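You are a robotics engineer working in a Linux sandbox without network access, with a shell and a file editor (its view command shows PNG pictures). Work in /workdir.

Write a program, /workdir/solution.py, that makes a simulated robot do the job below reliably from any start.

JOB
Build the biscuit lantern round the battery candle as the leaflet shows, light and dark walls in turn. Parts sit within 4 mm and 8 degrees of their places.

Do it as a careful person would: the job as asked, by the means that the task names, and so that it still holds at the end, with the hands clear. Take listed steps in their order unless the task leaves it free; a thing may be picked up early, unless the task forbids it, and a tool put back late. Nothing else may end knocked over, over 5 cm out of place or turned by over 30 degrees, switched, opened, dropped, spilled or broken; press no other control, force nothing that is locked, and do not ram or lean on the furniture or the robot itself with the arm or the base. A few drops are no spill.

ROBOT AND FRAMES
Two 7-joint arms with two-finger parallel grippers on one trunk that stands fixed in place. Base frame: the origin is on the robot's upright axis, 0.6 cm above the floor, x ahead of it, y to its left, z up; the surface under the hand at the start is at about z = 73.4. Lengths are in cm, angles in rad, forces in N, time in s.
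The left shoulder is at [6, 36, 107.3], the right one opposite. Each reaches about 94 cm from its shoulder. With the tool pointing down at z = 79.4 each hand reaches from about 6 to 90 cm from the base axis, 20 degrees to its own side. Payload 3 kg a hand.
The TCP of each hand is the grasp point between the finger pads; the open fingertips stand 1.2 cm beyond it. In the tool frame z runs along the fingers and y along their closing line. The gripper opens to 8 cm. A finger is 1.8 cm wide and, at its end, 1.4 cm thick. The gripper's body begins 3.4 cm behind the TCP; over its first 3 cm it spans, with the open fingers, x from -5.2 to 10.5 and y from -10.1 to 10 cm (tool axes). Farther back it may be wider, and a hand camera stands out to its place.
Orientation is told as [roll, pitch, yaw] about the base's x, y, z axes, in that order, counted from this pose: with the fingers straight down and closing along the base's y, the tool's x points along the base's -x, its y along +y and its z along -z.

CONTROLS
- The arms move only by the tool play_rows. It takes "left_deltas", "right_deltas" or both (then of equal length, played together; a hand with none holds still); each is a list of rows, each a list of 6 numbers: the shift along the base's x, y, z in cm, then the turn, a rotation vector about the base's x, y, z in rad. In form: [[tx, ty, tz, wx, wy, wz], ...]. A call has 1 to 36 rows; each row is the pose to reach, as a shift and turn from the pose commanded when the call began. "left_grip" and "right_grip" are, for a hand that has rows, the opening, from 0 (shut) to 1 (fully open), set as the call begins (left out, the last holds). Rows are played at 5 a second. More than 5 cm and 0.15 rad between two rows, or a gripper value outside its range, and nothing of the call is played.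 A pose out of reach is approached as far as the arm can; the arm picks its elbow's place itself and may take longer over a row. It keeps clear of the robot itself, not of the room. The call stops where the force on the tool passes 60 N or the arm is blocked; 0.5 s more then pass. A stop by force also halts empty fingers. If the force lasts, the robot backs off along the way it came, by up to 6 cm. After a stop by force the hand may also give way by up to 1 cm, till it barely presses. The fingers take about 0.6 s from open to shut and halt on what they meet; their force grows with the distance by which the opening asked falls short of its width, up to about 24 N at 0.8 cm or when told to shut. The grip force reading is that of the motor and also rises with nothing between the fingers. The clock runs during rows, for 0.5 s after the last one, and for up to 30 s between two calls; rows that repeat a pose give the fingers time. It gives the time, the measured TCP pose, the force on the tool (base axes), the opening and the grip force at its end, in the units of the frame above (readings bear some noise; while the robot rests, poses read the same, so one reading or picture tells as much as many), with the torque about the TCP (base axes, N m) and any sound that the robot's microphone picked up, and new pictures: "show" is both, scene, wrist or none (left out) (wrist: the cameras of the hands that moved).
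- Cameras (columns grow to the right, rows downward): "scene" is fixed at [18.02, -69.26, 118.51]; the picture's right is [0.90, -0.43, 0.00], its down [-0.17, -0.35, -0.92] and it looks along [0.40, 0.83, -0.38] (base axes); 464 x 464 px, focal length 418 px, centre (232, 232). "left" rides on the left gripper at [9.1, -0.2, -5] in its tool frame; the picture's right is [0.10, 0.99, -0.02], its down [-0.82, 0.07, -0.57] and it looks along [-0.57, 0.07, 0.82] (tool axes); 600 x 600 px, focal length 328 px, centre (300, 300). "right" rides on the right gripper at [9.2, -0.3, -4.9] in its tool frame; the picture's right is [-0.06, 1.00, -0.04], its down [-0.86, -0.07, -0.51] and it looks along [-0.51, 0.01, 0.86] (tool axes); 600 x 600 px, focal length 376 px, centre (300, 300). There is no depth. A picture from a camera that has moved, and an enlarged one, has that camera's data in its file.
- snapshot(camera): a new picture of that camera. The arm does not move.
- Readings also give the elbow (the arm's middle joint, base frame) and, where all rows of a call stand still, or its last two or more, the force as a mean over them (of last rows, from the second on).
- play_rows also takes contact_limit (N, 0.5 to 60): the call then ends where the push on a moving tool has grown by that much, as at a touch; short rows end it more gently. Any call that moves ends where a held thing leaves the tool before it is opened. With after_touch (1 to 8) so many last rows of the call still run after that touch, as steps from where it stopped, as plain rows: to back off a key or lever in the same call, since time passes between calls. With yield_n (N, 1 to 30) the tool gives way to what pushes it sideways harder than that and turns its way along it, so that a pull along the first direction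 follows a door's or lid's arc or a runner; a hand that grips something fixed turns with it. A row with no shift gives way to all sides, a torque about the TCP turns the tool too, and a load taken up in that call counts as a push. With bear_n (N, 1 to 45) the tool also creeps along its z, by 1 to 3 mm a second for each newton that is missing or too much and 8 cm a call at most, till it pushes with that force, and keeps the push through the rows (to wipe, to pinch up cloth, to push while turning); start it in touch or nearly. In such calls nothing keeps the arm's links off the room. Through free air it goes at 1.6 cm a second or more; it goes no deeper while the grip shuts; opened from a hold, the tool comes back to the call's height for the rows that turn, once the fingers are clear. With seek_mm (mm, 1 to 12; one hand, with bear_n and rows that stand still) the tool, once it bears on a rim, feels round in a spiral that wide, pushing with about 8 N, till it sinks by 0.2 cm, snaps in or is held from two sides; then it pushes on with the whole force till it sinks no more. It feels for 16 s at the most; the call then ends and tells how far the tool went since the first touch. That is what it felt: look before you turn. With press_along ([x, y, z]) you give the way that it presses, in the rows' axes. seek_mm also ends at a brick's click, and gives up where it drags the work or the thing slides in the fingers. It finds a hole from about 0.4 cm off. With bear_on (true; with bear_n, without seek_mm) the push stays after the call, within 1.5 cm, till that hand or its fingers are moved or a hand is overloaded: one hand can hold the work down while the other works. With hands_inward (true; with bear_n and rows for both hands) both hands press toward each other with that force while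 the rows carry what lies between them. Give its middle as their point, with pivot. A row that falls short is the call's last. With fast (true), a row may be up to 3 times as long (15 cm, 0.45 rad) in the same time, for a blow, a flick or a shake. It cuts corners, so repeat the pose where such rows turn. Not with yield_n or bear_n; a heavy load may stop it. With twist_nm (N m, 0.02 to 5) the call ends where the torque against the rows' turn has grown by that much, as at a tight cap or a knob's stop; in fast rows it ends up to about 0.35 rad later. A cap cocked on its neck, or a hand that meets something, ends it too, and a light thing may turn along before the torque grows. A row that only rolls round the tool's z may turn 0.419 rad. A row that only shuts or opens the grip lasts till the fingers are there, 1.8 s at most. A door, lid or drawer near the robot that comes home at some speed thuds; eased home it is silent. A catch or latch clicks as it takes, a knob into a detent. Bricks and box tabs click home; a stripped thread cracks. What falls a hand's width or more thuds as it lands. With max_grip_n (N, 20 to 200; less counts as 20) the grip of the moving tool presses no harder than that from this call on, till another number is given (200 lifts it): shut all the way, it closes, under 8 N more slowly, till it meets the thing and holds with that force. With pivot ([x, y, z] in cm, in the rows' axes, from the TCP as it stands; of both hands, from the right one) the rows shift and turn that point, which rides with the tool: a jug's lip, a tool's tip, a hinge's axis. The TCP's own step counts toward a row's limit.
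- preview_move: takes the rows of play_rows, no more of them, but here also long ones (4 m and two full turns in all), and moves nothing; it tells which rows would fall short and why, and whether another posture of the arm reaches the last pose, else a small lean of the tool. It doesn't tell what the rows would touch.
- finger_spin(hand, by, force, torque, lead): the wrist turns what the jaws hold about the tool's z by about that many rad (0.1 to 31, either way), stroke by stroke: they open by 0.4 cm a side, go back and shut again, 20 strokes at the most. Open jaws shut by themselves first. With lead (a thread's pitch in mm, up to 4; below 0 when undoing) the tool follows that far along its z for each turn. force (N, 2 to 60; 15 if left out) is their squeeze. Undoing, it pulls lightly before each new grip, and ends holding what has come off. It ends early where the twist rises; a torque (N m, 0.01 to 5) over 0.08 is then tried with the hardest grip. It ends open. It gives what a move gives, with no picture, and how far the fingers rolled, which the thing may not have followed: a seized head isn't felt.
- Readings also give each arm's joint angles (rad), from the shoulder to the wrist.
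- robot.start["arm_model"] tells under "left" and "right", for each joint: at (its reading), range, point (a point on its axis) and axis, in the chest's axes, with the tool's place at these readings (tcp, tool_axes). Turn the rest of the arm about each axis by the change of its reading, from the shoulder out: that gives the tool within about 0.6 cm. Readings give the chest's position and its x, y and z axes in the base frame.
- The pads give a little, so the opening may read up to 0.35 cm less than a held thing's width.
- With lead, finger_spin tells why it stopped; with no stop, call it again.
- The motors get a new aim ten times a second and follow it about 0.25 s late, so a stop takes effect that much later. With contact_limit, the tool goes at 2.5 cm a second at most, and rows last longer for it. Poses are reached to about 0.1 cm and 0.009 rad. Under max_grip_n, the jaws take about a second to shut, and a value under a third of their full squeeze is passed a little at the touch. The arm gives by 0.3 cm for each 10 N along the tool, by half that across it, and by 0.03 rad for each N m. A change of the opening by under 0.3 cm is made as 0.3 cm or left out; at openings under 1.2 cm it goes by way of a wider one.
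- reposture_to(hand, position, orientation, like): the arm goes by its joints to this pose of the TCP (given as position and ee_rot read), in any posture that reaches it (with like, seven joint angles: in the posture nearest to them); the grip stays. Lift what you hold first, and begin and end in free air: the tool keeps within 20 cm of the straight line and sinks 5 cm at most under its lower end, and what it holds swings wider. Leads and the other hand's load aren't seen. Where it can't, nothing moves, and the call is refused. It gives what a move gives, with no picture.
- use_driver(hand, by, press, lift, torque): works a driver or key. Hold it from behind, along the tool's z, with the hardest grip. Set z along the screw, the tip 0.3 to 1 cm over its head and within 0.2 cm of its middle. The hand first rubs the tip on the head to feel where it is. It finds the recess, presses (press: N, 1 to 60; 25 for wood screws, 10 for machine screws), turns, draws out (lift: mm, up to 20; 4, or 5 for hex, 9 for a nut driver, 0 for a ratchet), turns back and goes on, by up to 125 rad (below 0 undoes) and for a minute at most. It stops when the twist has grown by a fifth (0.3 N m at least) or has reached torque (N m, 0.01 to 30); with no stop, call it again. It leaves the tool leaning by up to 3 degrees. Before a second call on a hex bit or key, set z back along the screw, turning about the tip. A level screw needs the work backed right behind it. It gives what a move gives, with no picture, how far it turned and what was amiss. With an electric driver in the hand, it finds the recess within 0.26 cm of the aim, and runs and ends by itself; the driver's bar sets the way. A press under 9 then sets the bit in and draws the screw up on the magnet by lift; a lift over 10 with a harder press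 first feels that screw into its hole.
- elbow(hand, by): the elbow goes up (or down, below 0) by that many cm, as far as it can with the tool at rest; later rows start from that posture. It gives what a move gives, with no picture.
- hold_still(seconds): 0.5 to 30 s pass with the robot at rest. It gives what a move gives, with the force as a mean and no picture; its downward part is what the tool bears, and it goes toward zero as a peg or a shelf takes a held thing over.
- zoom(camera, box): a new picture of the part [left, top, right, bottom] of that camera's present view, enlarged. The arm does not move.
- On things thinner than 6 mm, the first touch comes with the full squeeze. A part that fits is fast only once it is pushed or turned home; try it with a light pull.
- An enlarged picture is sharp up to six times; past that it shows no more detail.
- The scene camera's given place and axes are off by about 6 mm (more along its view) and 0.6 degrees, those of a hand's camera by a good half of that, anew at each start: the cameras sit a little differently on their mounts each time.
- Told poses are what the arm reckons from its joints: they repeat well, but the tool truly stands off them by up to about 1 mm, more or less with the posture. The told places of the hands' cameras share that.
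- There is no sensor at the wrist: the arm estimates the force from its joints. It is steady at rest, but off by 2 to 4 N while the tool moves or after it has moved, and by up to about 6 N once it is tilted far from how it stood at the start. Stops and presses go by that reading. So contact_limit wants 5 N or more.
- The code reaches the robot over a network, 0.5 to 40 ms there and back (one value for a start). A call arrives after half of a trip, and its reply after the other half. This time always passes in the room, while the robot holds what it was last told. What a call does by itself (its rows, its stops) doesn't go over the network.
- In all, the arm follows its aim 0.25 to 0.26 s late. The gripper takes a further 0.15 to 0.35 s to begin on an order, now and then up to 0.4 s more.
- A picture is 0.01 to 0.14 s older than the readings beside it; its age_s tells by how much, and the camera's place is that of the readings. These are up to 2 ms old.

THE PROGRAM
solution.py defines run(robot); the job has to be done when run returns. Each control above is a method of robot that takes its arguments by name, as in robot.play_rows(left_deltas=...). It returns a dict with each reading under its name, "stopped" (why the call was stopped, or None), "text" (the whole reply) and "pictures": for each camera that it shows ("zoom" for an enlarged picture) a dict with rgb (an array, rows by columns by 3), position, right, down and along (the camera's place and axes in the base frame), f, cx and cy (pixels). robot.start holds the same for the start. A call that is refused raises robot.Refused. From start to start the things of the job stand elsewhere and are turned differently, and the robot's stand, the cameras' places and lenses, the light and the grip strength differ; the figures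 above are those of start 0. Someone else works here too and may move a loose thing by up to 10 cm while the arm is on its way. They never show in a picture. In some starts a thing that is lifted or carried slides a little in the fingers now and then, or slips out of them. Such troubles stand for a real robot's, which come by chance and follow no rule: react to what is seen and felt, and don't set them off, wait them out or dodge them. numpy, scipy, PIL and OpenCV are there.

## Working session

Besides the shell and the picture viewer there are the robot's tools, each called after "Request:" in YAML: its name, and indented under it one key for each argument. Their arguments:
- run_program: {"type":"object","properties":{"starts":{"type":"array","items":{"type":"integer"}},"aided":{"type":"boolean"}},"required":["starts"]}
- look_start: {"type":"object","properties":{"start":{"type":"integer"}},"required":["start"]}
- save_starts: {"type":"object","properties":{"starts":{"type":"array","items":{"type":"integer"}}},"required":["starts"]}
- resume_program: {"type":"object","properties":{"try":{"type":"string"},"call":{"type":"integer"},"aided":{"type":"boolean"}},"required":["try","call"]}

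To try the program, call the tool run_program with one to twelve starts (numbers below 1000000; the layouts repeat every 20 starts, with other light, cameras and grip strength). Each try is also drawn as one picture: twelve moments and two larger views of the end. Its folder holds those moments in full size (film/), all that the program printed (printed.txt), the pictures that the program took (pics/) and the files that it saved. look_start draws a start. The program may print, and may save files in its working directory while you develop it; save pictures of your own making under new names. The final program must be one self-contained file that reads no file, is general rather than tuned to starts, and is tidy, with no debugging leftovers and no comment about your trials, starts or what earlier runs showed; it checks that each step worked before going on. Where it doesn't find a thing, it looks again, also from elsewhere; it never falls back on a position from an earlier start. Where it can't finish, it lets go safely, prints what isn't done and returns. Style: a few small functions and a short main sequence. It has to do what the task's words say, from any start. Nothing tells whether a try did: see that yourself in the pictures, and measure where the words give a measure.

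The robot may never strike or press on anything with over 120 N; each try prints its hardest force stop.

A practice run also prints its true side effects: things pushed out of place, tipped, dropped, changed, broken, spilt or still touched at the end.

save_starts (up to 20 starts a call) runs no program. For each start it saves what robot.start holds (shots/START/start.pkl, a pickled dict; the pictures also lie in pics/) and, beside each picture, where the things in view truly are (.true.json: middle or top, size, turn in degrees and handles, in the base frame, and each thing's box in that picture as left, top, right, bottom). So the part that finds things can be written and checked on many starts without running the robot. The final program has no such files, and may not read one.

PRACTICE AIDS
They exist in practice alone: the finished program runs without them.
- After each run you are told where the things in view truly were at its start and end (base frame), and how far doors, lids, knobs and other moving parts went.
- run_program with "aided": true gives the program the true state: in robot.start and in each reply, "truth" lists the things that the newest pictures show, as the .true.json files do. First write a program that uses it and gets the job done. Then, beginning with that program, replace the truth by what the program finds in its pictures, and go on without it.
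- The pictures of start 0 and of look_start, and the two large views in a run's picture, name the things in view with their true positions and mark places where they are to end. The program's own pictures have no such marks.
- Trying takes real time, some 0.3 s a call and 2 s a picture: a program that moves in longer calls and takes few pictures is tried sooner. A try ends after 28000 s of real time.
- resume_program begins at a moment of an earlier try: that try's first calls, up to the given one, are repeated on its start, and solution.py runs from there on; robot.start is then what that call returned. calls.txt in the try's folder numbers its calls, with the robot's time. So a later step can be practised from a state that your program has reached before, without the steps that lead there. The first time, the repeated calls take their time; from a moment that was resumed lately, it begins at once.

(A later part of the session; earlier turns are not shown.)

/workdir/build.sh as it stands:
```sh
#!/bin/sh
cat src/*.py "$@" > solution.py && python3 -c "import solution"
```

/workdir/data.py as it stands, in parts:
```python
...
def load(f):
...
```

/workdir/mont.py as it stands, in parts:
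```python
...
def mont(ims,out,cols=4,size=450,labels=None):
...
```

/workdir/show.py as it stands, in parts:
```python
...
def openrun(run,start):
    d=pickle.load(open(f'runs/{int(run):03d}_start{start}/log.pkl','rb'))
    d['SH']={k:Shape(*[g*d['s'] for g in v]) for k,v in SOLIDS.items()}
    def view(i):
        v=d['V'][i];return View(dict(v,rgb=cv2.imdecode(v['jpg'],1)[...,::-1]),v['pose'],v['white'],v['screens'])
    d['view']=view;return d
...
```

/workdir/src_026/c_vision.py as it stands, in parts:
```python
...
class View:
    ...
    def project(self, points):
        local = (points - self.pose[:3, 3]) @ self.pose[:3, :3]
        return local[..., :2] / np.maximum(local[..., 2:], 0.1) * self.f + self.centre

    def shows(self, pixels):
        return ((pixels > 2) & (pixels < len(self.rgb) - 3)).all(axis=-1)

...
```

Request:
run_program:
  starts: [828,834,832,822,825,824,826,827,830,831]

```text
start 828: the program ran to its end; ended at 1130 s after 759 calls; force stops 0; side effects: none; picture: runs/026_start828/film.png
truly, at the start (base frame, cm): battery candle middle [85.4, 26.1, 77.0], turned 62.0 degrees; star wall middle [61.4, 33.4, 79.6], turned -105.0 degrees; arch wall middle [69.9, 29.3, 79.6], turned -81.0 degrees; star wall middle [72.7, 40.3, 79.6], turned -84.0 degrees; arch wall middle [77.0, 33.1, 79.6], turned 81.0 degrees; star wall middle [79.0, 40.3, 79.6], turned 91.0 degrees; arch wall middle [65.2, 39.7, 79.6], turned -86.0 degrees; lantern roof middle [76.3, -3.0, 78.5], turned 146.0 degrees; large ring biscuit middle [55.7, 29.5, 76.0], turned -175.0 degrees; small ring biscuit middle [64.0, -9.5, 76.0], turned 118.0 degrees; meringue dome middle [59.3, 39.3, 76.4], turned 84.0 degrees; crescent topper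 middle [60.4, -7.4, 78.3], turned 90.0 degrees; cookie pack middle [65.0, -21.6, 76.0], turned -87.0 degrees; folded teal t-shirt middle [72.7, 65.0, 77.1], turned -88.0 degrees; folded teal t-shirt middle [73.3, 64.3, 75.1], turned -90.0 degrees; cookie pack middle [59.4, -34.6, 76.0], turned -90.0 degrees
truly, at the end (base frame, cm): battery candle middle [74.2, 15.9, 78.9], turned 63.0 degrees; star wall middle [69.5, 15.8, 81.4], turned 91.0 degrees; arch wall middle [78.8, 15.9, 81.4], turned -89.0 degrees; star wall middle [76.4, 20.0, 81.4], turned -30.0 degrees; arch wall middle [71.8, 19.9, 81.4], turned 31.0 degrees; star wall middle [76.6, 11.9, 81.4], turned 30.0 degrees; arch wall middle [71.9, 11.8, 81.4], turned -30.0 degrees; lantern roof middle [74.2, 15.8, 88.2], turned 151.0 degrees; large ring biscuit middle [74.1, 15.7, 87.0], turned -178.0 degrees; small ring biscuit middle [74.1, 15.8, 88.3], turned 118.0 degrees; meringue dome middle [74.2, 15.9, 90.0], turned 52.0 degrees; crescent topper middle [74.1, 15.8, 92.0], turned 91.0 degrees; cookie pack middle [59.4, -34.6, 76.0], turned -90.0 degrees; brown carton left bottom flap middle [61.0, -47.8, 75.2], turned to 0.0 degrees (shut 90.0, open 0.0); brown carton front bottom flap middle [60.7, -51.3, 74.5], turned to 0.0 degrees (shut 90.0, open 0.0); brown carton left wall middle [69.5, -47.6, 75.2], turned to 2.0 degrees (shut 90.0, open 0.0)
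truly, parts that move: brown carton left bottom flap turns from 90 (shut) to 0 (open) degrees: 0 at the start, 0 to 0 on the way, 0 at the end; brown carton left wall turns from 90 (shut) to 0 (open) degrees: 2 at the start, 2 to 2 on the way, 2 at the end; brown carton back bottom flap turns from 90 (shut) to 0 (open) degrees: 0 at the start, 0 to 0 on the way, 0 at the end; brown carton front bottom flap turns from 90 (shut) to 0 (open) degrees: 0 at the start, 0 to 0 on the way, 0 at the end
Trouble: the crescent does not sit right
The lantern is built.

start 834: the program ran to its end; ended at 1238 s after 825 calls; force stops 0; side effects: none; picture: runs/026_start834/film.png
truly, at the start (base frame, cm): battery candle middle [48.5, 19.1, 74.7], turned 68.0 degrees; star wall middle [56.6, 27.0, 78.2], turned 92.0 degrees; arch wall middle [66.1, 37.3, 78.2], turned 84.0 degrees; star wall middle [72.7, 30.3, 78.2], turned 97.0 degrees; arch wall middle [55.4, 36.8, 78.2], turned 98.0 degrees; star wall middle [69.4, 37.3, 78.2], turned 114.0 degrees; arch wall middle [65.4, 29.5, 78.2], turned 97.0 degrees; lantern roof middle [80.0, -5.9, 77.2], turned -47.0 degrees; large ring biscuit middle [59.9, 1.7, 74.8], turned 92.0 degrees; small ring biscuit middle [56.0, 11.2, 74.8], turned -139.0 degrees; meringue dome middle [49.8, 11.7, 74.1], turned -64.0 degrees; crescent topper middle [57.2, -12.8, 77.0], turned -139.0 degrees; cookie pack middle [64.0, -24.8, 75.9], turned 36.0 degrees; lantern base middle [69.4, 14.8, 75.6], turned -83.0 degrees; wooden parts board middle [67.5, 14.6, 74.3], turned -83.0 degrees
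truly, at the end (base frame, cm): battery candle middle [69.4, 14.7, 77.5], turned 21.0 degrees; star wall middle [72.1, 11.2, 80.0], turned -144.0 degrees; arch wall middle [67.7, 10.7, 80.0], turned -24.0 degrees; star wall middle [71.1, 18.8, 80.0], turned 156.0 degrees; arch wall middle [66.8, 18.4, 80.0], turned -144.0 degrees; star wall middle [65.0, 14.3, 80.0], turned 96.0 degrees; arch wall middle [73.8, 15.3, 80.0], turned 96.0 degrees; lantern roof middle [69.4, 14.8, 86.5], turned 37.0 degrees; large ring biscuit middle [69.4, 14.8, 85.3], turned 157.0 degrees; small ring biscuit middle [69.4, 14.8, 86.5], turned -154.0 degrees; meringue dome middle [69.4, 14.9, 88.1], turned -67.0 degrees; crescent topper middle [69.4, 14.9, 90.1], turned 96.0 degrees; cookie pack middle [58.7, -35.7, 77.5], turned -70.0 degrees; brown carton left bottom flap middle [57.1, -52.8, 74.1], turned to 0.0 degrees (shut 90.0, open 0.0); brown carton front bottom flap middle [58.0, -56.2, 73.4], turned to 0.0 degrees (shut 90.0, open 0.0); brown carton left wall middle [65.0, -49.7, 74.1], turned to 2.0 degrees (shut 90.0, open 0.0)
truly, parts that move: brown carton left bottom flap turns from 90 (shut) to 0 (open) degrees: 0 at the start, 0 to 0 on the way, 0 at the end; brown carton front bottom flap turns from 90 (shut) to 0 (open) degrees: 0 at the start, 0 to 0 on the way, 0 at the end; brown carton left wall turns from 90 (shut) to 0 (open) degrees: 2 at the start, 2 to 2 on the way, 2 at the end
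Trouble: the star wall does not sit right
Trouble: the large ring has moved
The lantern is built.

start 832: the program ran to its end; ended at 1679 s after 1038 calls; force stops 0; side effects: none; picture: runs/026_start832/film.png
truly, at the start (base frame, cm): battery candle middle [52.8, 1.5, 77.7], turned 114.0 degrees; star wall middle [61.3, 34.2, 80.3], turned -82.0 degrees; arch wall middle [51.8, 35.5, 80.3], turned -87.0 degrees; star wall middle [58.2, 27.1, 80.3], turned -81.0 degrees; arch wall middle [52.2, 26.8, 80.3], turned 93.0 degrees; star wall middle [66.2, 36.8, 80.3], turned 93.0 degrees; arch wall middle [68.2, 27.6, 80.3], turned 93.0 degrees; lantern roof middle [75.2, -14.0, 79.2], turned -12.0 degrees; large ring biscuit middle [60.5, -18.6, 76.6], turned 61.0 degrees; small ring biscuit middle [57.7, -6.8, 76.6], turned -18.0 degrees; meringue dome middle [48.2, -4.9, 77.0], turned -109.0 degrees; crescent topper middle [49.7, -17.5, 79.0], turned 16.0 degrees; cookie pack middle [56.4, -26.9, 79.1], turned -101.0 degrees; lantern base middle [63.5, 11.2, 77.4], turned -87.0 degrees; wooden parts board middle [61.6, 11.1, 76.0], turned -87.0 degrees; folded teal t-shirt middle [60.5, 60.1, 77.7], turned -86.0 degrees
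truly, at the end (base frame, cm): battery candle middle [63.5, 11.2, 79.6], turned 84.0 degrees; star wall middle [66.3, 7.1, 82.2], turned 33.0 degrees; arch wall middle [61.4, 6.9, 82.2], turned -27.0 degrees; star wall middle [58.8, 10.9, 82.2], turned -87.0 degrees; arch wall middle [68.4, 11.5, 82.2], turned 94.0 degrees; star wall middle [65.7, 15.5, 82.2], turned 154.0 degrees; arch wall middle [61.0, 15.2, 82.2], turned -147.0 degrees; lantern roof middle [63.5, 11.3, 89.2], turned -27.0 degrees; large ring biscuit middle [63.6, 11.2, 88.0], turned -178.0 degrees; small ring biscuit middle [63.6, 11.3, 89.3], turned -14.0 degrees; meringue dome middle [63.5, 11.3, 91.0], turned -138.0 degrees; crescent topper middle [52.6, -15.6, 77.1], turned -64.0 degrees; cookie pack middle [50.9, -39.8, 76.6], turned -84.0 degrees; brown carton left bottom flap middle [47.4, -54.5, 75.8], turned to 0.0 degrees (shut 90.0, open 0.0); brown carton front bottom flap middle [47.5, -58.1, 75.1], turned to 0.0 degrees (shut 90.0, open 0.0); brown carton left wall middle [55.8, -53.4, 75.8], turned to 2.0 degrees (shut 90.0, open 0.0)
truly, parts that move: brown carton left bottom flap turns from 90 (shut) to 0 (open) degrees: 0 at the start, 0 to 0 on the way, 0 at the end; brown carton left wall turns from 90 (shut) to 0 (open) degrees: 2 at the start, 2 to 2 on the way, 2 at the end; brown carton front bottom flap turns from 90 (shut) to 0 (open) degrees: 0 at the start, 0 to 0 on the way, 0 at the end
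Trouble: the grip on the crescent failed
Trouble: injected
Trouble: no crescent was found
Trouble: no crescent was found
Trouble: no crescent was found
Trouble: no crescent was found
Trouble: no crescent was found
Trouble: no crescent was found
Trouble: no crescent was found
Trouble: the crescent cannot be gripped where it is
Trouble: no crescent was found
Trouble: no crescent was found
Not done: crescent.

start 822: the program ran to its end; ended at 919 s after 590 calls; force stops 0; side effects: none; picture: runs/026_start822/film.png
truly, at the start (base frame, cm): battery candle middle [50.8, -0.6, 76.8], turned -138.0 degrees; star wall middle [67.8, 16.3, 79.5], turned -98.0 degrees; arch wall middle [62.4, 23.8, 79.5], turned 86.0 degrees; star wall middle [61.7, 15.1, 79.5], turned 86.0 degrees; arch wall middle [54.4, 24.4, 79.5], turned -94.0 degrees; star wall middle [52.1, 14.9, 79.5], turned 91.0 degrees; arch wall middle [68.4, 24.8, 79.5], turned 85.0 degrees; lantern roof middle [67.4, -24.7, 78.4], turned 53.0 degrees; large ring biscuit middle [50.8, -19.3, 75.7], turned 56.0 degrees; small ring biscuit middle [44.5, -11.4, 75.7], turned -120.0 degrees; meringue dome middle [45.8, 18.6, 76.2], turned 38.0 degrees; crescent topper middle [46.7, -28.3, 78.1], turned -103.0 degrees; folded teal t-shirt middle [66.1, 47.8, 76.8], turned -93.0 degrees; folded teal t-shirt middle [66.7, 47.0, 74.8], turned -96.0 degrees; lantern base middle [63.1, -1.2, 76.6], turned -94.0 degrees; wooden parts board middle [61.1, -1.1, 75.2], turned -94.0 degrees
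truly, at the end (base frame, cm): star wall middle [58.3, -0.8, 81.4], turned -94.0 degrees; arch wall middle [67.9, -1.5, 81.4], turned 86.0 degrees; star wall middle [65.1, -5.5, 81.4], turned -154.0 degrees; arch wall middle [60.4, -5.2, 81.4], turned -34.0 degrees; star wall middle [65.7, 2.8, 81.4], turned 146.0 degrees; arch wall middle [60.9, 3.1, 81.4], turned -154.0 degrees; lantern roof middle [63.0, -1.2, 88.3], turned 87.0 degrees; large ring biscuit middle [62.9, -1.2, 87.1], turned 69.0 degrees; small ring biscuit middle [62.9, -1.2, 88.4], turned -120.0 degrees; meringue dome middle [62.9, -1.2, 90.1], turned 53.0 degrees; crescent topper middle [63.0, -1.2, 92.3], turned -95.0 degrees; cookie pack middle [42.7, -50.1, 76.4], turned 67.0 degrees; cookie pack middle [45.6, -39.1, 75.5], turned -69.0 degrees; cookie pack middle [60.7, -49.7, 75.5], turned -106.0 degrees; brown carton left bottom flap middle [44.0, -63.5, 74.9], turned to 0.0 degrees (shut 90.0, open 0.0); folded teal t-shirt middle [66.1, 47.8, 76.8], turned -93.0 degrees
truly, parts that move: brown carton left bottom flap turns from 90 (shut) to 0 (open) degrees: 0 at the start, 0 to 0 on the way, 0 at the end
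The lantern is built.

start 825: the program ran to its end; ended at 935 s after 634 calls; force stops 0; side effects: none; picture: runs/026_start825/film.png
truly, at the start (base frame, cm): battery candle middle [46.4, -0.3, 75.7], turned -89.0 degrees; star wall middle [55.4, 23.2, 78.7], turned 104.0 degrees; arch wall middle [63.2, 24.6, 78.7], turned 100.0 degrees; star wall middle [72.5, 15.4, 78.7], turned -93.0 degrees; arch wall middle [63.2, 14.6, 78.7], turned 103.0 degrees; star wall middle [74.3, 23.4, 78.7], turned 89.0 degrees; arch wall middle [57.2, 16.3, 78.7], turned -93.0 degrees; lantern roof middle [71.3, -18.3, 77.7], turned -86.0 degrees; large ring biscuit middle [55.6, -29.3, 75.0], turned 58.0 degrees; small ring biscuit middle [47.2, -11.6, 75.1], turned 99.0 degrees; meringue dome middle [50.8, 26.3, 75.6], turned -88.0 degrees; crescent topper middle [49.3, -25.9, 77.4], turned 60.0 degrees; cookie pack middle [55.7, -37.5, 78.0], turned -99.0 degrees; cookie pack middle [48.0, -48.9, 75.1], turned -86.0 degrees; cookie pack middle [71.6, -38.9, 75.1], turned -123.0 degrees; lantern base middle [66.4, 0.3, 75.9], turned -93.0 degrees
truly, at the end (base frame, cm): battery candle middle [66.3, 0.3, 78.0], turned -28.0 degrees; star wall middle [68.9, 4.1, 80.5], turned 147.0 degrees; arch wall middle [63.8, -3.6, 80.5], turned 147.0 degrees; star wall middle [61.8, 0.5, 80.5], turned -93.0 degrees; arch wall middle [64.3, 4.4, 80.5], turned -153.0 degrees; star wall middle [68.4, -3.9, 80.5], turned -153.0 degrees; arch wall middle [71.0, 0.1, 80.5], turned -93.0 degrees; lantern roof middle [66.3, 0.3, 87.2], turned -93.0 degrees; large ring biscuit middle [66.3, 0.3, 86.0], turned -56.0 degrees; small ring biscuit middle [66.3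, 0.3, 87.3], turned 99.0 degrees; meringue dome middle [66.3, 0.2, 88.9], turned -161.0 degrees; crescent topper middle [66.4, 0.2, 91.0], turned 87.0 degrees; cookie pack middle [55.7, -37.5, 78.0], turned -99.0 degrees; cookie pack middle [48.0, -48.9, 75.1], turned -86.0 degrees; cookie pack middle [61.1, -48.5, 75.1], turned -95.0 degrees; brown carton left bottom flap middle [48.3, -62.3, 74.4], turned to 0.0 degrees (shut 90.0, open 0.0)
truly, parts that move: brown carton left bottom flap turns from 90 (shut) to 0 (open) degrees: 0 at the start, 0 to 0 on the way, 0 at the end
The lantern is built.

start 824: the program ran to its end; ended at 1913 s after 1241 calls; force stops 0; side effects: none; picture: runs/026_start824/film.png
truly, at the start (base frame, cm): battery candle middle [59.8, 13.4, 76.2], turned -151.0 degrees; star wall middle [54.8, 15.5, 78.6], turned -109.0 degrees; arch wall middle [64.3, 15.4, 78.6], turned -95.0 degrees; star wall middle [62.4, 22.9, 78.6], turned -110.0 degrees; arch wall middle [55.6, 25.5, 78.6], turned -92.0 degrees; star wall middle [72.3, 22.9, 78.6], turned 85.0 degrees; arch wall middle [69.1, 14.7, 78.6], turned 79.0 degrees; lantern roof middle [71.9, -20.4, 77.6], turned 151.0 degrees; large ring biscuit middle [49.9, -30.3, 74.1], turned -81.0 degrees; small ring biscuit middle [46.9, -17.0, 75.2], turned -74.0 degrees; meringue dome middle [50.3, 11.9, 75.6], turned -101.0 degrees; crescent topper middle [50.6, -20.3, 77.4], turned -174.0 degrees; cookie pack middle [53.5, -38.9, 75.4], turned -99.0 degrees; lantern base middle [65.3, 0.2, 76.0], turned -95.0 degrees; wooden parts board middle [63.4, 0.4, 74.7], turned -95.0 degrees; cookie pack middle [68.9, -37.0, 75.4], turned -104.0 degrees
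truly, at the end (base frame, cm): battery candle middle [65.3, 0.2, 77.9], turned -62.0 degrees; star wall middle [60.8, 0.6, 80.4], turned -95.0 degrees; arch wall middle [69.7, -0.2, 80.4], turned -95.0 degrees; star wall middle [67.8, 3.9, 80.4], turned 145.0 degrees; arch wall middle [62.7, -3.5, 80.4], turned -34.0 degrees; star wall middle [67.1, -3.8, 80.4], turned -154.0 degrees; arch wall middle [63.4, 4.3, 80.4], turned -154.0 degrees; lantern roof middle [65.2, 0.3, 86.9], turned 145.0 degrees; large ring biscuit middle [65.3, 0.2, 85.7], turned -143.0 degrees; small ring biscuit middle [65.2, 0.2, 86.9], turned -134.0 degrees; meringue dome middle [65.2, 0.2, 88.6], turned -71.0 degrees; crescent topper middle [47.7, -22.1, 75.7], turned 159.0 degrees; cookie pack middle [46.8, -47.4, 76.3], turned 87.0 degrees; cookie pack middle [53.5, -38.9, 75.4], turned -99.0 degrees; cookie pack middle [58.7, -48.4, 75.4], turned -97.0 degrees; brown carton left bottom flap middle [45.6, -61.8, 74.5], turned to 0.0 degrees (shut 90.0, open 0.0)
truly, parts that move: brown carton left bottom flap turns from 90 (shut) to 0 (open) degrees: 0 at the start, 0 to 0 on the way, 0 at the end
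Trouble: the arch wall does not sit right
Trouble: the crescent has moved
Trouble: the crescent cannot be gripped where it is
Trouble: the crescent cannot be gripped where it is
Trouble: the crescent cannot be gripped where it is
Trouble: the crescent cannot be gripped where it is
Trouble: the crescent cannot be gripped where it is
Trouble: the crescent cannot be gripped where it is
Trouble: the crescent cannot be gripped where it is
Trouble: the crescent cannot be gripped where it is
Trouble: the crescent cannot be gripped where it is
Trouble: the crescent cannot be gripped where it is
Trouble: the crescent cannot be gripped where it is
Trouble: the crescent cannot be gripped where it is
Not done: crescent.

start 826: the program ran to its end; ended at 910 s after 624 calls; force stops 0; side effects: none; picture: runs/026_start826/film.png
truly, at the start (base frame, cm): battery candle middle [82.7, -4.1, 77.6], turned 45.0 degrees; star wall middle [65.1, 9.9, 80.1], turned 93.0 degrees; arch wall middle [57.1, 20.0, 80.1], turned 85.0 degrees; star wall middle [74.3, 12.6, 80.1], turned -89.0 degrees; arch wall middle [57.1, 12.3, 80.1], turned 96.0 degrees; star wall middle [71.8, 20.5, 80.1], turned 92.0 degrees; arch wall middle [66.5, 20.8, 80.1], turned -89.0 degrees; lantern roof middle [77.5, -29.4, 79.0], turned 10.0 degrees; large ring biscuit middle [84.4, -14.7, 76.5], turned -75.0 degrees; small ring biscuit middle [50.8, -25.0, 76.2], turned 101.0 degrees; meringue dome middle [72.5, -17.4, 77.0], turned -114.0 degrees; crescent topper middle [54.3, -29.2, 78.8], turned 87.0 degrees; folded teal t-shirt middle [67.8, 46.2, 77.7], turned -87.0 degrees; lantern base middle [69.5, -2.9, 77.3], turned -89.0 degrees; wooden parts board middle [67.6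, -2.9, 76.0], turned -89.0 degrees; folded teal t-shirt middle [68.5, 45.5, 75.7], turned -90.0 degrees
truly, at the end (base frame, cm): battery candle middle [69.5, -2.9, 79.4], turned 58.0 degrees; star wall middle [71.8, -6.8, 81.9], turned -149.0 degrees; arch wall middle [74.0, -2.7, 81.9], turned 91.0 degrees; star wall middle [64.9, -3.0, 81.9], turned -89.0 degrees; arch wall middle [67.1, 1.0, 81.9], turned -149.0 degrees; star wall middle [71.7, 1.1, 81.9], turned 151.0 degrees; arch wall middle [67.3, -6.9, 81.9], turned -29.0 degrees; lantern roof middle [69.4, -2.8, 88.5], turned 92.0 degrees; large ring biscuit middle [69.4, -2.8, 87.3], turned -46.0 degrees; small ring biscuit middle [69.4, -2.8, 88.6], turned 133.0 degrees; meringue dome middle [69.4, -2.8, 90.2], turned -173.0 degrees; crescent topper middle [69.4, -2.8, 92.3], turned -89.0 degrees; cookie pack middle [55.0, -53.3, 76.5], turned -85.0 degrees; cookie pack middle [61.6, -41.6, 76.5], turned -101.0 degrees; folded teal t-shirt middle [67.8, 46.2, 77.7], turned -87.0 degrees; cookie pack middle [67.3, -52.1, 77.6], turned 138.0 degrees
The lantern is built.

start 827: the program ran to its end; ended at 1149 s after 802 calls; force stops 0; side effects: none; picture: runs/026_start827/film.png
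truly, at the start (base frame, cm): battery candle middle [55.1, -11.1, 76.0], turned -64.0 degrees; star wall middle [56.0, 36.5, 78.5], turned 98.0 degrees; arch wall middle [45.5, 29.6, 78.5], turned -81.0 degrees; star wall middle [59.7, 28.8, 78.5], turned -96.0 degrees; arch wall middle [46.8, 36.5, 78.5], turned -84.0 degrees; star wall middle [59.4, 36.8, 78.5], turned 93.0 degrees; arch wall middle [54.8, 30.9, 78.5], turned -82.0 degrees; lantern roof middle [69.3, -10.6, 77.4], turned 49.0 degrees; large ring biscuit middle [41.2, -0.2, 74.7], turned -79.0 degrees; small ring biscuit middle [71.9, 6.7, 75.0], turned -11.0 degrees; meringue dome middle [47.4, 22.3, 75.4], turned 103.0 degrees; crescent topper middle [45.1, -12.9, 77.2], turned -38.0 degrees; cookie pack middle [68.1, -25.7, 75.0], turned -95.0 degrees; cookie pack middle [48.2, -26.0, 75.0], turned -91.0 degrees; cookie pack middle [62.3, -35.0, 75.0], turned -92.0 degrees; cookie pack middle [50.5, -34.8, 76.0], turned 90.0 degrees
truly, at the end (base frame, cm): star wall middle [54.4, 13.9, 80.2], turned 96.0 degrees; arch wall middle [63.3, 14.9, 80.2], turned -84.0 degrees; star wall middle [60.6, 18.4, 80.2], turned -24.0 degrees; arch wall middle [57.0, 10.3, 80.2], turned -24.0 degrees; star wall middle [61.4, 10.8, 80.2], turned -145.0 degrees; arch wall middle [56.2, 18.0, 80.2], turned 36.0 degrees; lantern roof middle [58.8, 14.4, 86.7], turned 156.0 degrees; large ring biscuit middle [58.8, 14.4, 85.6], turned -44.0 degrees; small ring biscuit middle [58.8, 14.4, 86.8], turned -40.0 degrees; meringue dome middle [58.7, 14.4, 88.4], turned 147.0 degrees; crescent topper middle [58.7, 14.5, 90.4], turned 95.0 degrees; cookie pack middle [50.5, -34.8, 76.0], turned 90.0 degrees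; brown carton left bottom flap middle [54.1, -47.6, 74.3], turned to 0.0 degrees (shut 90.0, open 0.0); brown carton front bottom flap middle [53.7, -51.1, 73.6], turned to 0.0 degrees (shut 90.0, open 0.0); cookie pack middle [48.2, -26.0, 75.0], turned -91.0 degrees; folded teal t-shirt middle [53.5, 63.2, 76.2], turned -83.0 degrees
truly, parts that move: brown carton left wall turns from 90 (shut) to 0 (open) degrees: 2 at the start, 2 to 2 on the way, 2 at the end; brown carton left bottom flap turns from 90 (shut) to 0 (open) degrees: 0 at the start, 0 to 0 on the way, 0 at the end; brown carton front bottom flap turns from 90 (shut) to 0 (open) degrees: 0 at the start, 0 to 0 on the way, 0 at the end
The lantern is built.

start 830: the program ran to its end; ended at 1239 s after 858 calls; force stops 0; side effects: none; picture: runs/026_start830/film.png
truly, at the start (base frame, cm): battery candle middle [59.7, 21.4, 77.4], turned -102.0 degrees; star wall middle [79.0, 17.0, 79.9], turned 89.0 degrees; arch wall middle [69.4, 27.3, 79.9], turned 70.0 degrees; star wall middle [62.8, 24.5, 79.9], turned -88.0 degrees; arch wall middle [64.1, 17.3, 79.9], turned 89.0 degrees; star wall middle [79.2, 25.2, 79.9], turned 89.0 degrees; arch wall middle [71.5, 17.2, 79.9], turned -91.0 degrees; lantern roof middle [83.1, -21.1, 78.9], turned -142.0 degrees; large ring biscuit middle [66.9, -16.3, 76.4], turned 8.0 degrees; small ring biscuit middle [64.4, -25.9, 76.4], turned -145.0 degrees; meringue dome middle [54.1, -9.9, 76.3], turned -66.0 degrees; crescent topper middle [60.0, -20.8, 78.6], turned -73.0 degrees; cookie pack middle [61.9, -35.3, 78.9], turned -41.0 degrees; lantern base middle [73.6, 2.0, 77.2], turned -91.0 degrees; wooden parts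 board middle [71.7, 2.1, 75.9], turned -91.0 degrees; cookie pack middle [76.7, -34.8, 76.5], turned -118.0 degrees
truly, at the end (base frame, cm): battery candle middle [73.6, 2.0, 79.2], turned -12.0 degrees; star wall middle [69.1, 2.0, 81.7], turned 89.0 degrees; arch wall middle [71.3, -1.9, 81.7], turned -31.0 degrees; star wall middle [75.9, 5.8, 81.7], turned -31.0 degrees; arch wall middle [71.4, 5.9, 81.7], turned -151.0 degrees; star wall middle [75.7, -1.9, 81.7], turned -151.0 degrees; arch wall middle [78.1, 2.0, 81.7], turned -91.0 degrees; lantern roof middle [73.6, 2.0, 88.2], turned -31.0 degrees; large ring biscuit middle [73.6, 2.1, 87.0], turned 39.0 degrees; small ring biscuit middle [73.6, 2.0, 88.2], turned -40.0 degrees; meringue dome middle [73.6, 2.1, 89.9], turned 43.0 degrees; crescent topper middle [73.6, 2.0, 91.9], turned 90.0 degrees; cookie pack middle [56.3, -45.2, 76.5], turned -107.0 degrees; cookie pack middle [61.9, -35.3, 78.9], turned -41.0 degrees; brown carton left bottom flap middle [58.1, -61.2, 75.7], turned to 0.0 degrees (shut 90.0, open 0.0); brown carton front bottom flap middle [57.6, -64.7, 75.1], turned to 0.0 degrees (shut 90.0, open 0.0)
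truly, parts that move: brown carton left bottom flap turns from 90 (shut) to 0 (open) degrees: 0 at the start, 0 to 0 on the way, 0 at the end; brown carton front bottom flap turns from 90 (shut) to 0 (open) degrees: 0 at the start, 0 to 0 on the way, 0 at the end
Trouble: the grip on the arch wall failed
The lantern is built.

start 831: the program ran to its end; ended at 1059 s after 730 calls; force stops 0; side effects: none; picture: runs/026_start831/film.png
truly, at the start (base frame, cm): battery candle middle [58.4, -4.1, 76.2], turned -47.0 degrees; star wall middle [76.6, 21.0, 78.6], turned 85.0 degrees; arch wall middle [69.2, 21.6, 78.6], turned 85.0 degrees; star wall middle [66.5, 15.5, 78.6], turned -103.0 degrees; arch wall middle [59.2, 22.7, 78.6], turned 101.0 degrees; star wall middle [63.0, 12.3, 78.6], turned 95.0 degrees; arch wall middle [74.2, 12.6, 78.6], turned 81.0 degrees; lantern roof middle [73.5, -30.2, 77.6], turned -12.0 degrees; large ring biscuit middle [49.4, -3.3, 74.7], turned -99.0 degrees; small ring biscuit middle [57.0, 1.0, 75.1], turned 41.0 degrees; meringue dome middle [80.0, 20.1, 75.6], turned -69.0 degrees; crescent topper middle [55.0, -24.6, 77.4], turned -170.0 degrees; cookie pack middle [69.6, -41.9, 75.2], turned -93.0 degrees; cookie pack middle [58.6, -43.1, 75.2], turned -91.0 degrees; lantern base middle [69.5, -1.8, 75.9], turned -95.0 degrees; folded teal t-shirt middle [73.4, 47.2, 76.4], turned -94.0 degrees
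truly, at the end (base frame, cm): star wall middle [72.0, 1.9, 80.4], turned 145.0 degrees; arch wall middle [67.6, 2.3, 80.4], turned -154.0 degrees; star wall middle [71.4, -5.8, 80.4], turned 25.0 degrees; arch wall middle [66.9, -5.4, 80.4], turned 145.0 degrees; star wall middle [65.0, -1.4, 80.4], turned 85.0 degrees; arch wall middle [73.9, -2.1, 80.4], turned 86.0 degrees; lantern roof middle [69.5, -1.7, 86.9], turned 86.0 degrees; large ring biscuit middle [69.4, -1.7, 85.7], turned -65.0 degrees; small ring biscuit middle [69.5, -1.8, 87.0], turned 41.0 degrees; meringue dome middle [69.4, -1.7, 88.6], turned -53.0 degrees; crescent topper middle [69.5, -1.6, 90.6], turned -94.0 degrees; cookie pack middle [48.7, -49.3, 75.2], turned -135.0 degrees; cookie pack middle [58.6, -43.1, 75.2], turned -91.0 degrees; brown carton left bottom flap middle [49.6, -63.7, 74.5], turned to 0.0 degrees (shut 90.0, open 0.0); cookie pack middle [66.1, -52.2, 76.0], turned -137.0 degrees; brown carton front bottom flap middle [48.9, -67.2, 73.8], turned to 0.0 degrees (shut 90.0, open 0.0)
truly, parts that move: brown carton left bottom flap turns from 90 (shut) to 0 (open) degrees: 0 at the start, 0 to 0 on the way, 0 at the end; brown carton front bottom flap turns from 90 (shut) to 0 (open) degrees: 0 at the start, 0 to 0 on the way, 0 at the end
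The lantern is built.
```

```bash
cd /workdir && export OMP_NUM_THREADS=1 && ./build.sh; grep -n "SEATED\|TROUBLE\|survey#\|SOUND\|plan crescent c" runs/026_start824/log.txt | sed -n '/SEATED roof/,$p' | cut -c1-200 | head -16; grep -n -B8 -A6 "TROUBLE the crescent has moved" runs/026_start824/log.txt | cut -c1-200; echo; grep -n "" runs/026_start832/log.txt | sed -n '/SEATED dome/,$p' | grep -v "None\|MISSING" | cut -c1-170 | head -40
```

```text
360: 907.6 c608 SEATED roof [-0.08 0.03 0.00 | 0.0 0.0 0.2]
397:1002.4 c666 SEATED large ring [0.00 -0.04 0.04 | -0.2 0.5 0.4]
404:1029.9 c677 survey#206 [(1,)] MISSING ['crescent']
405:1029.9 c677 TROUBLE the crescent has moved
407:1071.5 c702 survey#207 [('small', 46.9, -16.9, 75.2, 1), ('dome', 50.3, 11.8, 75.6, 1), (8,)] MISSING ['crescent']
408:1094.7 c710 survey#208 [('cresc', 47.7, -22.1, 75.8, 87), (3,)]  []
443:1147.3 c748 SEATED small ring [0.01 -0.04 0.03 | -0.1 0.2 -0.1]
480:1215.6 c796 SEATED dome [-0.01 0.05 0.07 | 0.1 0.2 0.0]
495:1247.2 c812 TROUBLE the crescent cannot be gripped where it is
496:1279.3 c836 survey#258 [('cresc', 47.7, -22.1, 75.8, 92), (8,)]  []
510:1307.2 c850 TROUBLE the crescent cannot be gripped where it is
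511:1337.9 c874 survey#261 [('cresc', 47.7, -22.1, 75.8, 91), (8,)]  []
525:1366.0 c888 TROUBLE the crescent cannot be gripped where it is
527:1398.2 c913 survey#264 [('cresc', 47.7, -22.1, 75.7, 91), (8,)]  []
541:1426.7 c927 TROUBLE the crescent cannot be gripped where it is
542:1458.9 c951 survey#267 [('cresc', 47.7, -22.1, 75.8, 91), (8,)]  []
397-1002.4 c666 SEATED large ring [0.00 -0.04 0.04 | -0.2 0.5 0.4]
398-1004.6 c667 plan small ring cost 0.88 right [ 46.88 -16.98  75.96  -0.01   0.     0.     2.03] [65.29  0.23 87.65 -0.    0.    0.    0.44] 0.4s
399-1017.3 c673    fit#203 small ring q0.93 col0.82 n1 [-0.02 -0.00 0.04 | 0.9 -0.2 -1.6] 
400-1017.3 c673 plan small ring cost 0.87 right [ 46.86 -16.98  75.92   0.    -0.     0.     2.  ] [65.3   0.22 87.57 -0.    0.    0.    0.44] 0.4s
401-1029.9 c676   play right {'contact_limit': 9} miss [0.01 0.04 -0.01 | 0.1 -0.0 0.1] gap 4.9 0.1 F [-0.5 -2.1  0.8] 
402-1029.9 c677    fit#204 small ring q0.91 col0.42 n1 [0.03 -0.01 -0.03 | -0.3 -0.1 -0.0] 
403-1029.9 c677    fit#205 small ring q0.92 col0.54 n1 [-0.02 0.02 -0.02 | -0.1 -0.1 -0.1] 
404-1029.9 c677 survey#206 [(1,)] MISSING ['crescent']
405:1029.9 c677 TROUBLE the crescent has moved
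406-1061.5 c694 REPOSTURE right [0.483, -0.695, -0.63, 2.592, -0.422, 1.178, 0.143] [-0.213, -0.562, -0.005, 2.613, -0.002, 1.089, -0.22] None
407-1071.5 c702 survey#207 [('small', 46.9, -16.9, 75.2, 1), ('dome', 50.3, 11.8, 75.6, 1), (8,)] MISSING ['crescent']
408-1094.7 c710 survey#208 [('cresc', 47.7, -22.1, 75.8, 87), (3,)]  []
409-1094.7 c710 plan small ring cost 0.79 right [ 46.89 -16.92  75.93  -0.02  -0.     0.     1.48] [65.28  0.22 87.67 -0.    0.    0.    0.44] 0.7s
410-1102.0 c714    fit#209 small ring q0.93 col0.82 n1 [-0.02 -0.04 0.01 | 1.5 0.1 -0.1] 
411-1102.0 c714 plan small ring cost 0.77 right [ 46.88 -16.96  75.93   0.01   0.    -0.     1.48] [65.3   0.23 87.66 -0.    0.    0.    0.44] 0.7s

379: 827.4 c550 SEATED dome [-0.14 0.03 0.06 | 0.1 0.3 -0.1]
380: 829.7 c551 plan crescent cost 0.31 right [ 49.86 -17.48  80.1    0.    -0.     0.     0.31] [63.52 11.2  94.23 -0.   -0.    0.    1.63] 0.1s
381: 847.5 c561 scan#226 889
383: 863.4 c568    fit#227 crescent q0.89 col0.64 n1 [-0.14 0.03 -0.11 | 0.6 0.2 -1.2] 
384: 863.4 c568 plan crescent cost 0.39 right [ 49.73 -17.46  79.99   0.01   0.    -0.     0.29] [63.52 11.2  94.23 -0.   -0.    0.    1.63] 0.1s
385: 870.1 c571   play right {'contact_limit': 9} miss [0.04 -0.02 -0.02 | 0.0 0.1 0.0] gap 1.64 0.1 F [-0.2  1.2 -0.5] 
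386: 870.1 c572    fit#228 crescent q0.94 col0.62 n1 [0.00 -0.01 -0.00 | 0.0 -0.2 0.2] 
387: 870.1 c572    fit#229 crescent q0.91 col0.63 n1 [0.00 0.01 0.00 | -0.0 0.1 -0.1] 
388: 873.5 c573   play right {'contact_limit': 9} miss [-0.02 -0.04 0.01 | 0.0 0.1 0.0] gap 1.64 0.1 F [0.8 0.  0.4] 
389: 877.6 c577   feel 1.64 0.1
390: 883.1 c582   feel 0.7 0.0
391: 906.9 c606   feel 1.64 0.1
392: 912.1 c611   feel 0.62 0.1
393: 914.6 c613 PINCH 0.68 0.86 0.1 False 41s
394: 915.5 c614 TROUBLE the grip on the crescent failed
396: 968.7 c646 survey#231 [('cresc', 52.6, -15.9, 76.2, 89), (3,)]  []
397: 968.7 c646 plan crescent cost 4.76 right [ 54.15 -15.01  77.55  -0.38   0.68   0.     0.51] [62.15 11.13 94.91  0.05 -0.79  0.    0.06] 0.1s
398: 986.4 c654 scan#232 1500
399: 993.8 c658    fit#233 crescent q0.93 col0.43 n1 [-0.00 -0.03 0.08 | -0.0 -0.7 0.1] 
400: 993.8 c658 plan crescent cost 4.70 right [ 54.14 -15.04  77.54  -0.38   0.67   0.     0.51] [62.25 11.12 94.92  0.05 -0.79  0.    0.06] 0.1s
401:1004.2 c661   play right {'contact_limit': 9} miss [-0.02 -0.03 0.03 | 0.1 0.1 0.1] gap 4.91 0.1 F [0.6 0.5 0.9] 
402:1004.2 c662    fit#234 crescent q0.80 col0.44 n1 [-0.04 -0.03 0.03 | 0.1 -0.2 0.1] 
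403:1004.2 c662    fit#235 crescent q0.92 col0.44 n1 [0.03 0.02 -0.00 | -0.1 0.0 -0.1] 
404:1006.1 c663   play right {'contact_limit': 9} miss [-0.02 -0.02 -0.02 | 0.1 0.1 0.1] gap 4.91 0.0 F [0.  0.8 1.5] 
405:1013.6 c670   feel 3.94 1.3
406:1021.1 c677   feel 3.9 2.7
407:1021.1 c677 PINCH 3.94 3.9 3.4 True 15s
408:1022.6 c678 INJECT DROP crescent drop
409:1027.3 c682 TROUBLE injected
410:1040.7 c694   feel 4.21 0.0
417:1170.5 c754 TROUBLE no crescent was found
423:1270.7 c803 TROUBLE no crescent was found
425:1308.3 c827 TROUBLE no crescent was found
428:1369.1 c859 TROUBLE no crescent was found
431:1429.2 c891 TROUBLE no crescent was found
433:1466.7 c915 TROUBLE no crescent was found
436:1526.0 c947 TROUBLE no crescent was found
437:1563.4 c971 survey#254 [('cresc', 61.1, 13.4, 79.0, 0), (8,)]  []
439:1572.1 c975    fit#255 crescent q0.88 col0.05 n2 [0.08 0.56 -0.22 | -5.9 -8.2 -0.6] 
450:1572.1 c975 TROUBLE the crescent cannot be gripped where it is
```

```bash
cd /workdir && export OMP_NUM_THREADS=1 && cat > t65.py <<'E'
import pickle,glob,numpy as np,re
rows=[]
for f in sorted(glob.glob('runs/01[89]_*/log.pkl')+glob.glob('runs/02[0-24-9]_*/log.pkl')+glob.glob('runs/03*/log.pkl')):
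    try: d=pickle.load(open(f,'rb'))
    except Exception: continue
    J=d['J'];s=d['s']
    for i,j in enumerate(J):
        for side in('left','right'):
            g=j[3].get(side+'_grip')
            if g is not None and g*8<.75 and all(x[2]=='hold_still' for x in J[i+1:i+5]+J[i-4:i]):
                pre=[x[4][side+'_finger_gap'] for x in J[i-5:i]];post=[x[4][side+'_finger_gap'] for x in J[i+1:i+5]];F=np.mean([x[4][side+'_finger_force'] for x in J[i+2:i+5]])
                rows.append((f[5:17],side,s,g*8,pre,post,F))
pickle.dump(rows,open('v/thin.pkl','wb'))
E
python3 t65.py; python3 - <<'E'
import pickle,numpy as np
R=pickle.load(open('/workdir/v/thin.pkl','rb'))
for name,sel in('crescent',lambda r:r[3]>.6),('wall',lambda r:r[3]<=.6):
    X=sorted(((round((r[4][-1]-max(r[3],.59))%.1,3),r) for r in R if sel(r)),key=lambda x:x[0])
    print(name,len(X),'misses',sum(r[6]<.3 for p,r in X))
    if name=='crescent':
        print(' | '.join(f'{p} {r[2]:.2f} {r[5][-1]-.68*r[2]:+.2f} {r[6]:.1f}' for p,r in X))
    for lo in np.arange(.03,.1,.005):
        F=np.array([r[6] for p,r in X if lo<=p<lo+.005])
        if len(F): print(f'{lo:.3f} n{len(F)} miss{(F<.3).sum()} F',np.percentile(F,[0,25,50,75,100]).round(1))
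print([r[4] for r in R[:6]])
E
```

```text
crescent 97 misses 3
0.046 0.94 -0.01 3.5 | 0.046 0.93 +0.09 0.1 | 0.046 0.93 +0.02 3.8 | 0.047 1.00 -0.02 2.6 | 0.049 0.99 +0.02 1.7 | 0.053 0.93 +0.01 2.2 | 0.054 0.93 +0.02 2.4 | 0.054 0.97 +0.02 1.9 | 0.055 0.96 +0.01 2.9 | 0.056 0.92 +0.01 3.3 | 0.057 0.92 +0.00 3.3 | 0.057 1.00 +0.00 2.9 | 0.057 0.97 +0.02 2.1 | 0.057 1.00 +0.00 2.3 | 0.057 0.94 +0.01 2.0 | 0.057 0.92 -0.01 3.5 | 0.057 0.92 -0.01 3.3 | 0.057 0.92 -0.01 3.1 | 0.058 1.00 +0.02 1.3 | 0.058 1.00 +0.02 1.5 | 0.058 1.00 +0.02 2.2 | 0.058 1.00 +0.01 0.8 | 0.058 0.99 +0.02 1.9 | 0.058 0.95 +0.00 2.5 | 0.058 1.00 +0.02 1.6 | 0.058 0.97 +0.01 2.3 | 0.058 1.00 +0.02 3.0 | 0.059 0.98 +0.01 2.0 | 0.059 0.98 +0.01 2.1 | 0.061 0.95 +0.03 2.9 | 0.062 0.93 +0.03 1.4 | 0.062 0.93 +0.01 2.9 | 0.062 0.93 +0.02 1.4 | 0.062 0.93 +0.02 1.9 | 0.063 0.93 +0.02 2.1 | 0.063 0.93 +0.02 2.2 | 0.065 0.99 +0.02 1.6 | 0.065 0.99 +0.02 2.4 | 0.065 0.93 -0.01 3.0 | 0.065 0.93 +0.01 3.0 | 0.065 0.99 +0.01 1.6 | 0.065 0.96 +0.01 2.0 | 0.065 0.96 +0.01 1.7 | 0.065 0.96 +0.01 2.0 | 0.065 0.96 +0.01 2.0 | 0.065 0.96 -0.01 2.8 | 0.066 0.98 +0.02 1.2 | 0.066 0.95 +0.03 1.4 | 0.066 0.92 +0.01 2.3 | 0.067 0.98 +0.01 1.5 | 0.067 0.98 +0.01 1.9 | 0.067 1.00 +0.02 1.0 | 0.067 1.00 +0.00 2.4 | 0.067 1.00 +0.02 0.6 | 0.067 1.00 +0.02 1.1 | 0.067 0.92 -0.01 3.0 | 0.067 0.92 -0.01 2.8 | 0.067 0.92 +0.01 1.8 | 0.067 0.92 -0.01 2.3 | 0.067 0.92 +0.01 2.5 | 0.067 0.92 -0.01 2.9 | 0.067 1.00 +0.02 1.3 | 0.068 0.95 +0.00 2.9 | 0.068 0.97 +0.01 1.5 | 0.068 0.97 +0.01 2.7 | 0.068 0.97 +0.01 2.5 | 0.068 0.97 +0.01 1.7 | 0.068 0.97 +0.01 2.5 | 0.068 0.97 +0.01 1.4 | 0.068 0.97 +0.01 2.4 | 0.068 0.97 +0.01 1.5 | 0.069 0.98 +0.01 1.2 | 0.07 0.98 +0.02 0.8 | 0.07 0.99 +0.01 0.4 | 0.07 0.99 +0.03 1.2 | 0.07 0.99 -0.00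 2.0 | 0.07 0.95 +0.02 1.4 | 0.071 0.99 +0.01 0.4 | 0.071 0.99 +0.01 1.4 | 0.071 0.95 +0.01 1.2 | 0.071 0.99 +0.01 1.3 | 0.072 0.93 +0.02 1.7 | 0.074 0.93 -0.00 3.0 | 0.074 0.97 +0.02 1.6 | 0.075 0.96 +0.02 2.5 | 0.075 0.96 +0.02 1.6 | 0.076 0.94 +0.01 1.4 | 0.077 0.95 +0.00 1.4 | 0.077 0.97 +0.01 0.4 | 0.077 1.00 +0.02 0.0 | 0.077 1.00 -0.06 0.1 | 0.078 0.98 +0.02 0.4 | 0.078 1.00 +0.04 0.5 | 0.079 0.99 +0.00 1.4 | 0.081 0.98 +0.01 0.4 | 0.083 0.93 -0.01 2.6 | 0.083 0.93 +0.02 2.9
0.045 n5 miss1 F [0.1 1.7 2.6 3.5 3.8]
0.050 n3 miss0 F [1.9 2.  2.2 2.3 2.4]
0.055 n21 miss0 F [0.8 2.  2.3 3.  3.5]
0.060 n7 miss0 F [1.4 1.7 2.1 2.5 2.9]
0.065 n36 miss0 F [0.6 1.5 2.  2.5 3. ]
0.070 n12 miss0 F [0.4 1.1 1.3 1.6 3. ]
0.075 n10 miss2 F [0.  0.4 1.  1.4 2.5]
0.080 n3 miss0 F [0.4 1.5 2.6 2.7 2.9]
wall 617 misses 37
0.050 n8 miss1 F [0.1 1.3 1.7 2.2 2.8]
0.060 n229 miss20 F [0.  1.4 1.9 2.7 4.3]
0.070 n299 miss3 F [0.  0.9 1.4 2.1 4.1]
0.080 n80 miss13 F [0.  0.4 0.9 1.5 3.2]
0.090 n1 miss0 F [1.2 1.2 1.2 1.2 1.2]
[[1.56, 1.56, 1.56, 1.56, 1.56], [1.56, 1.56, 1.56, 1.56, 1.56], [1.56, 1.56, 1.56, 1.56, 1.56], [1.56, 1.56, 1.56, 1.56, 1.56], [1.56, 1.56, 1.56, 1.56, 1.56], [1.56, 1.56, 1.56, 1.56, 1.56]]
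```

```bash
cd /workdir && export OMP_NUM_THREADS=1 && sed -n '361,375p' runs/026_start824/log.txt | cut -c1-200; python3 - <<'E'
from show import *
d=openrun(26,824)
ims=[];lab=[]
for i,v in enumerate(d['V']):
    if 615<v['call']<680:
        V=d['view'](i);u=V.project(np.array([49.5,-22,77]))
        if V.shows(u): ims.append(V.rgb[...,::-1].astype(np.uint8));lab.append(f"c{v['call']} {v['side']}")
print(lab);mont(ims[-8:],'v/a.jpg',4,400,lab[-8:])
E
```

```text
 909.8 c609 plan large ring cost 2.21 right [ 49.89 -30.26  74.86   0.04   0.    -0.     1.51] [65.28  0.23 86.43 -0.    0.    0.    0.44] 0.2s
 930.5 c619 scan#179 6268
 944.2 c625    fit#180 large ring q0.90 col0.73 n1 [-0.02 -0.01 0.01 | -1.9 -0.2 0.4] 
 944.2 c625 plan large ring cost 2.15 right [ 49.87 -30.27  74.83   0.01  -0.     0.     1.51] [65.26  0.21 86.38 -0.    0.    0.    0.44] 0.2s
 957.0 c628   play right {'contact_limit': 9} miss [0.02 0.02 -0.01 | 0.0 -0.1 0.1] gap 6.19 0.1 F [ 0.7 -0.5  0.8] 
 957.0 c629    fit#181 large ring q0.89 col0.33 n1 [0.01 -0.02 -0.04 | -0.3 0.0 0.1] 
 957.0 c629    fit#182 large ring q0.90 col0.47 n1 [0.00 0.03 -0.01 | 0.0 -0.1 0.2] 
 959.3 c630   play right {'contact_limit': 9} miss [-0.02 0.02 0.02 | 0.0 -0.1 0.1] gap 6.19 0.1 F [ 1.2 -1.2  0.4] 
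 966.9 c637   feel 5.1 0.1
 974.7 c644   feel 5.04 1.8
 982.7 c651   feel 5.04 2.9
 982.7 c651 PINCH 5.18 5.04 2.9 True 23s
 989.3 c655    fit#183 roof q0.74 col0.71 n1 [-0.03 -0.02 0.02 | -0.2 -0.1 -0.0] 
 989.3 c655    fit#184 roof q0.80 col0.68 n1 [0.02 0.00 0.01 | 0.2 0.1 -0.1] 
 989.3 c655    fit#185 base q0.76 col0.21 n1 [0.01 0.00 0.02 | -0.0 0.0 -0.1] 
['c617 right', 'c619 right', 'c654 left', 'c657 left', 'c661 left', 'c665 left', 'c677 right']
```

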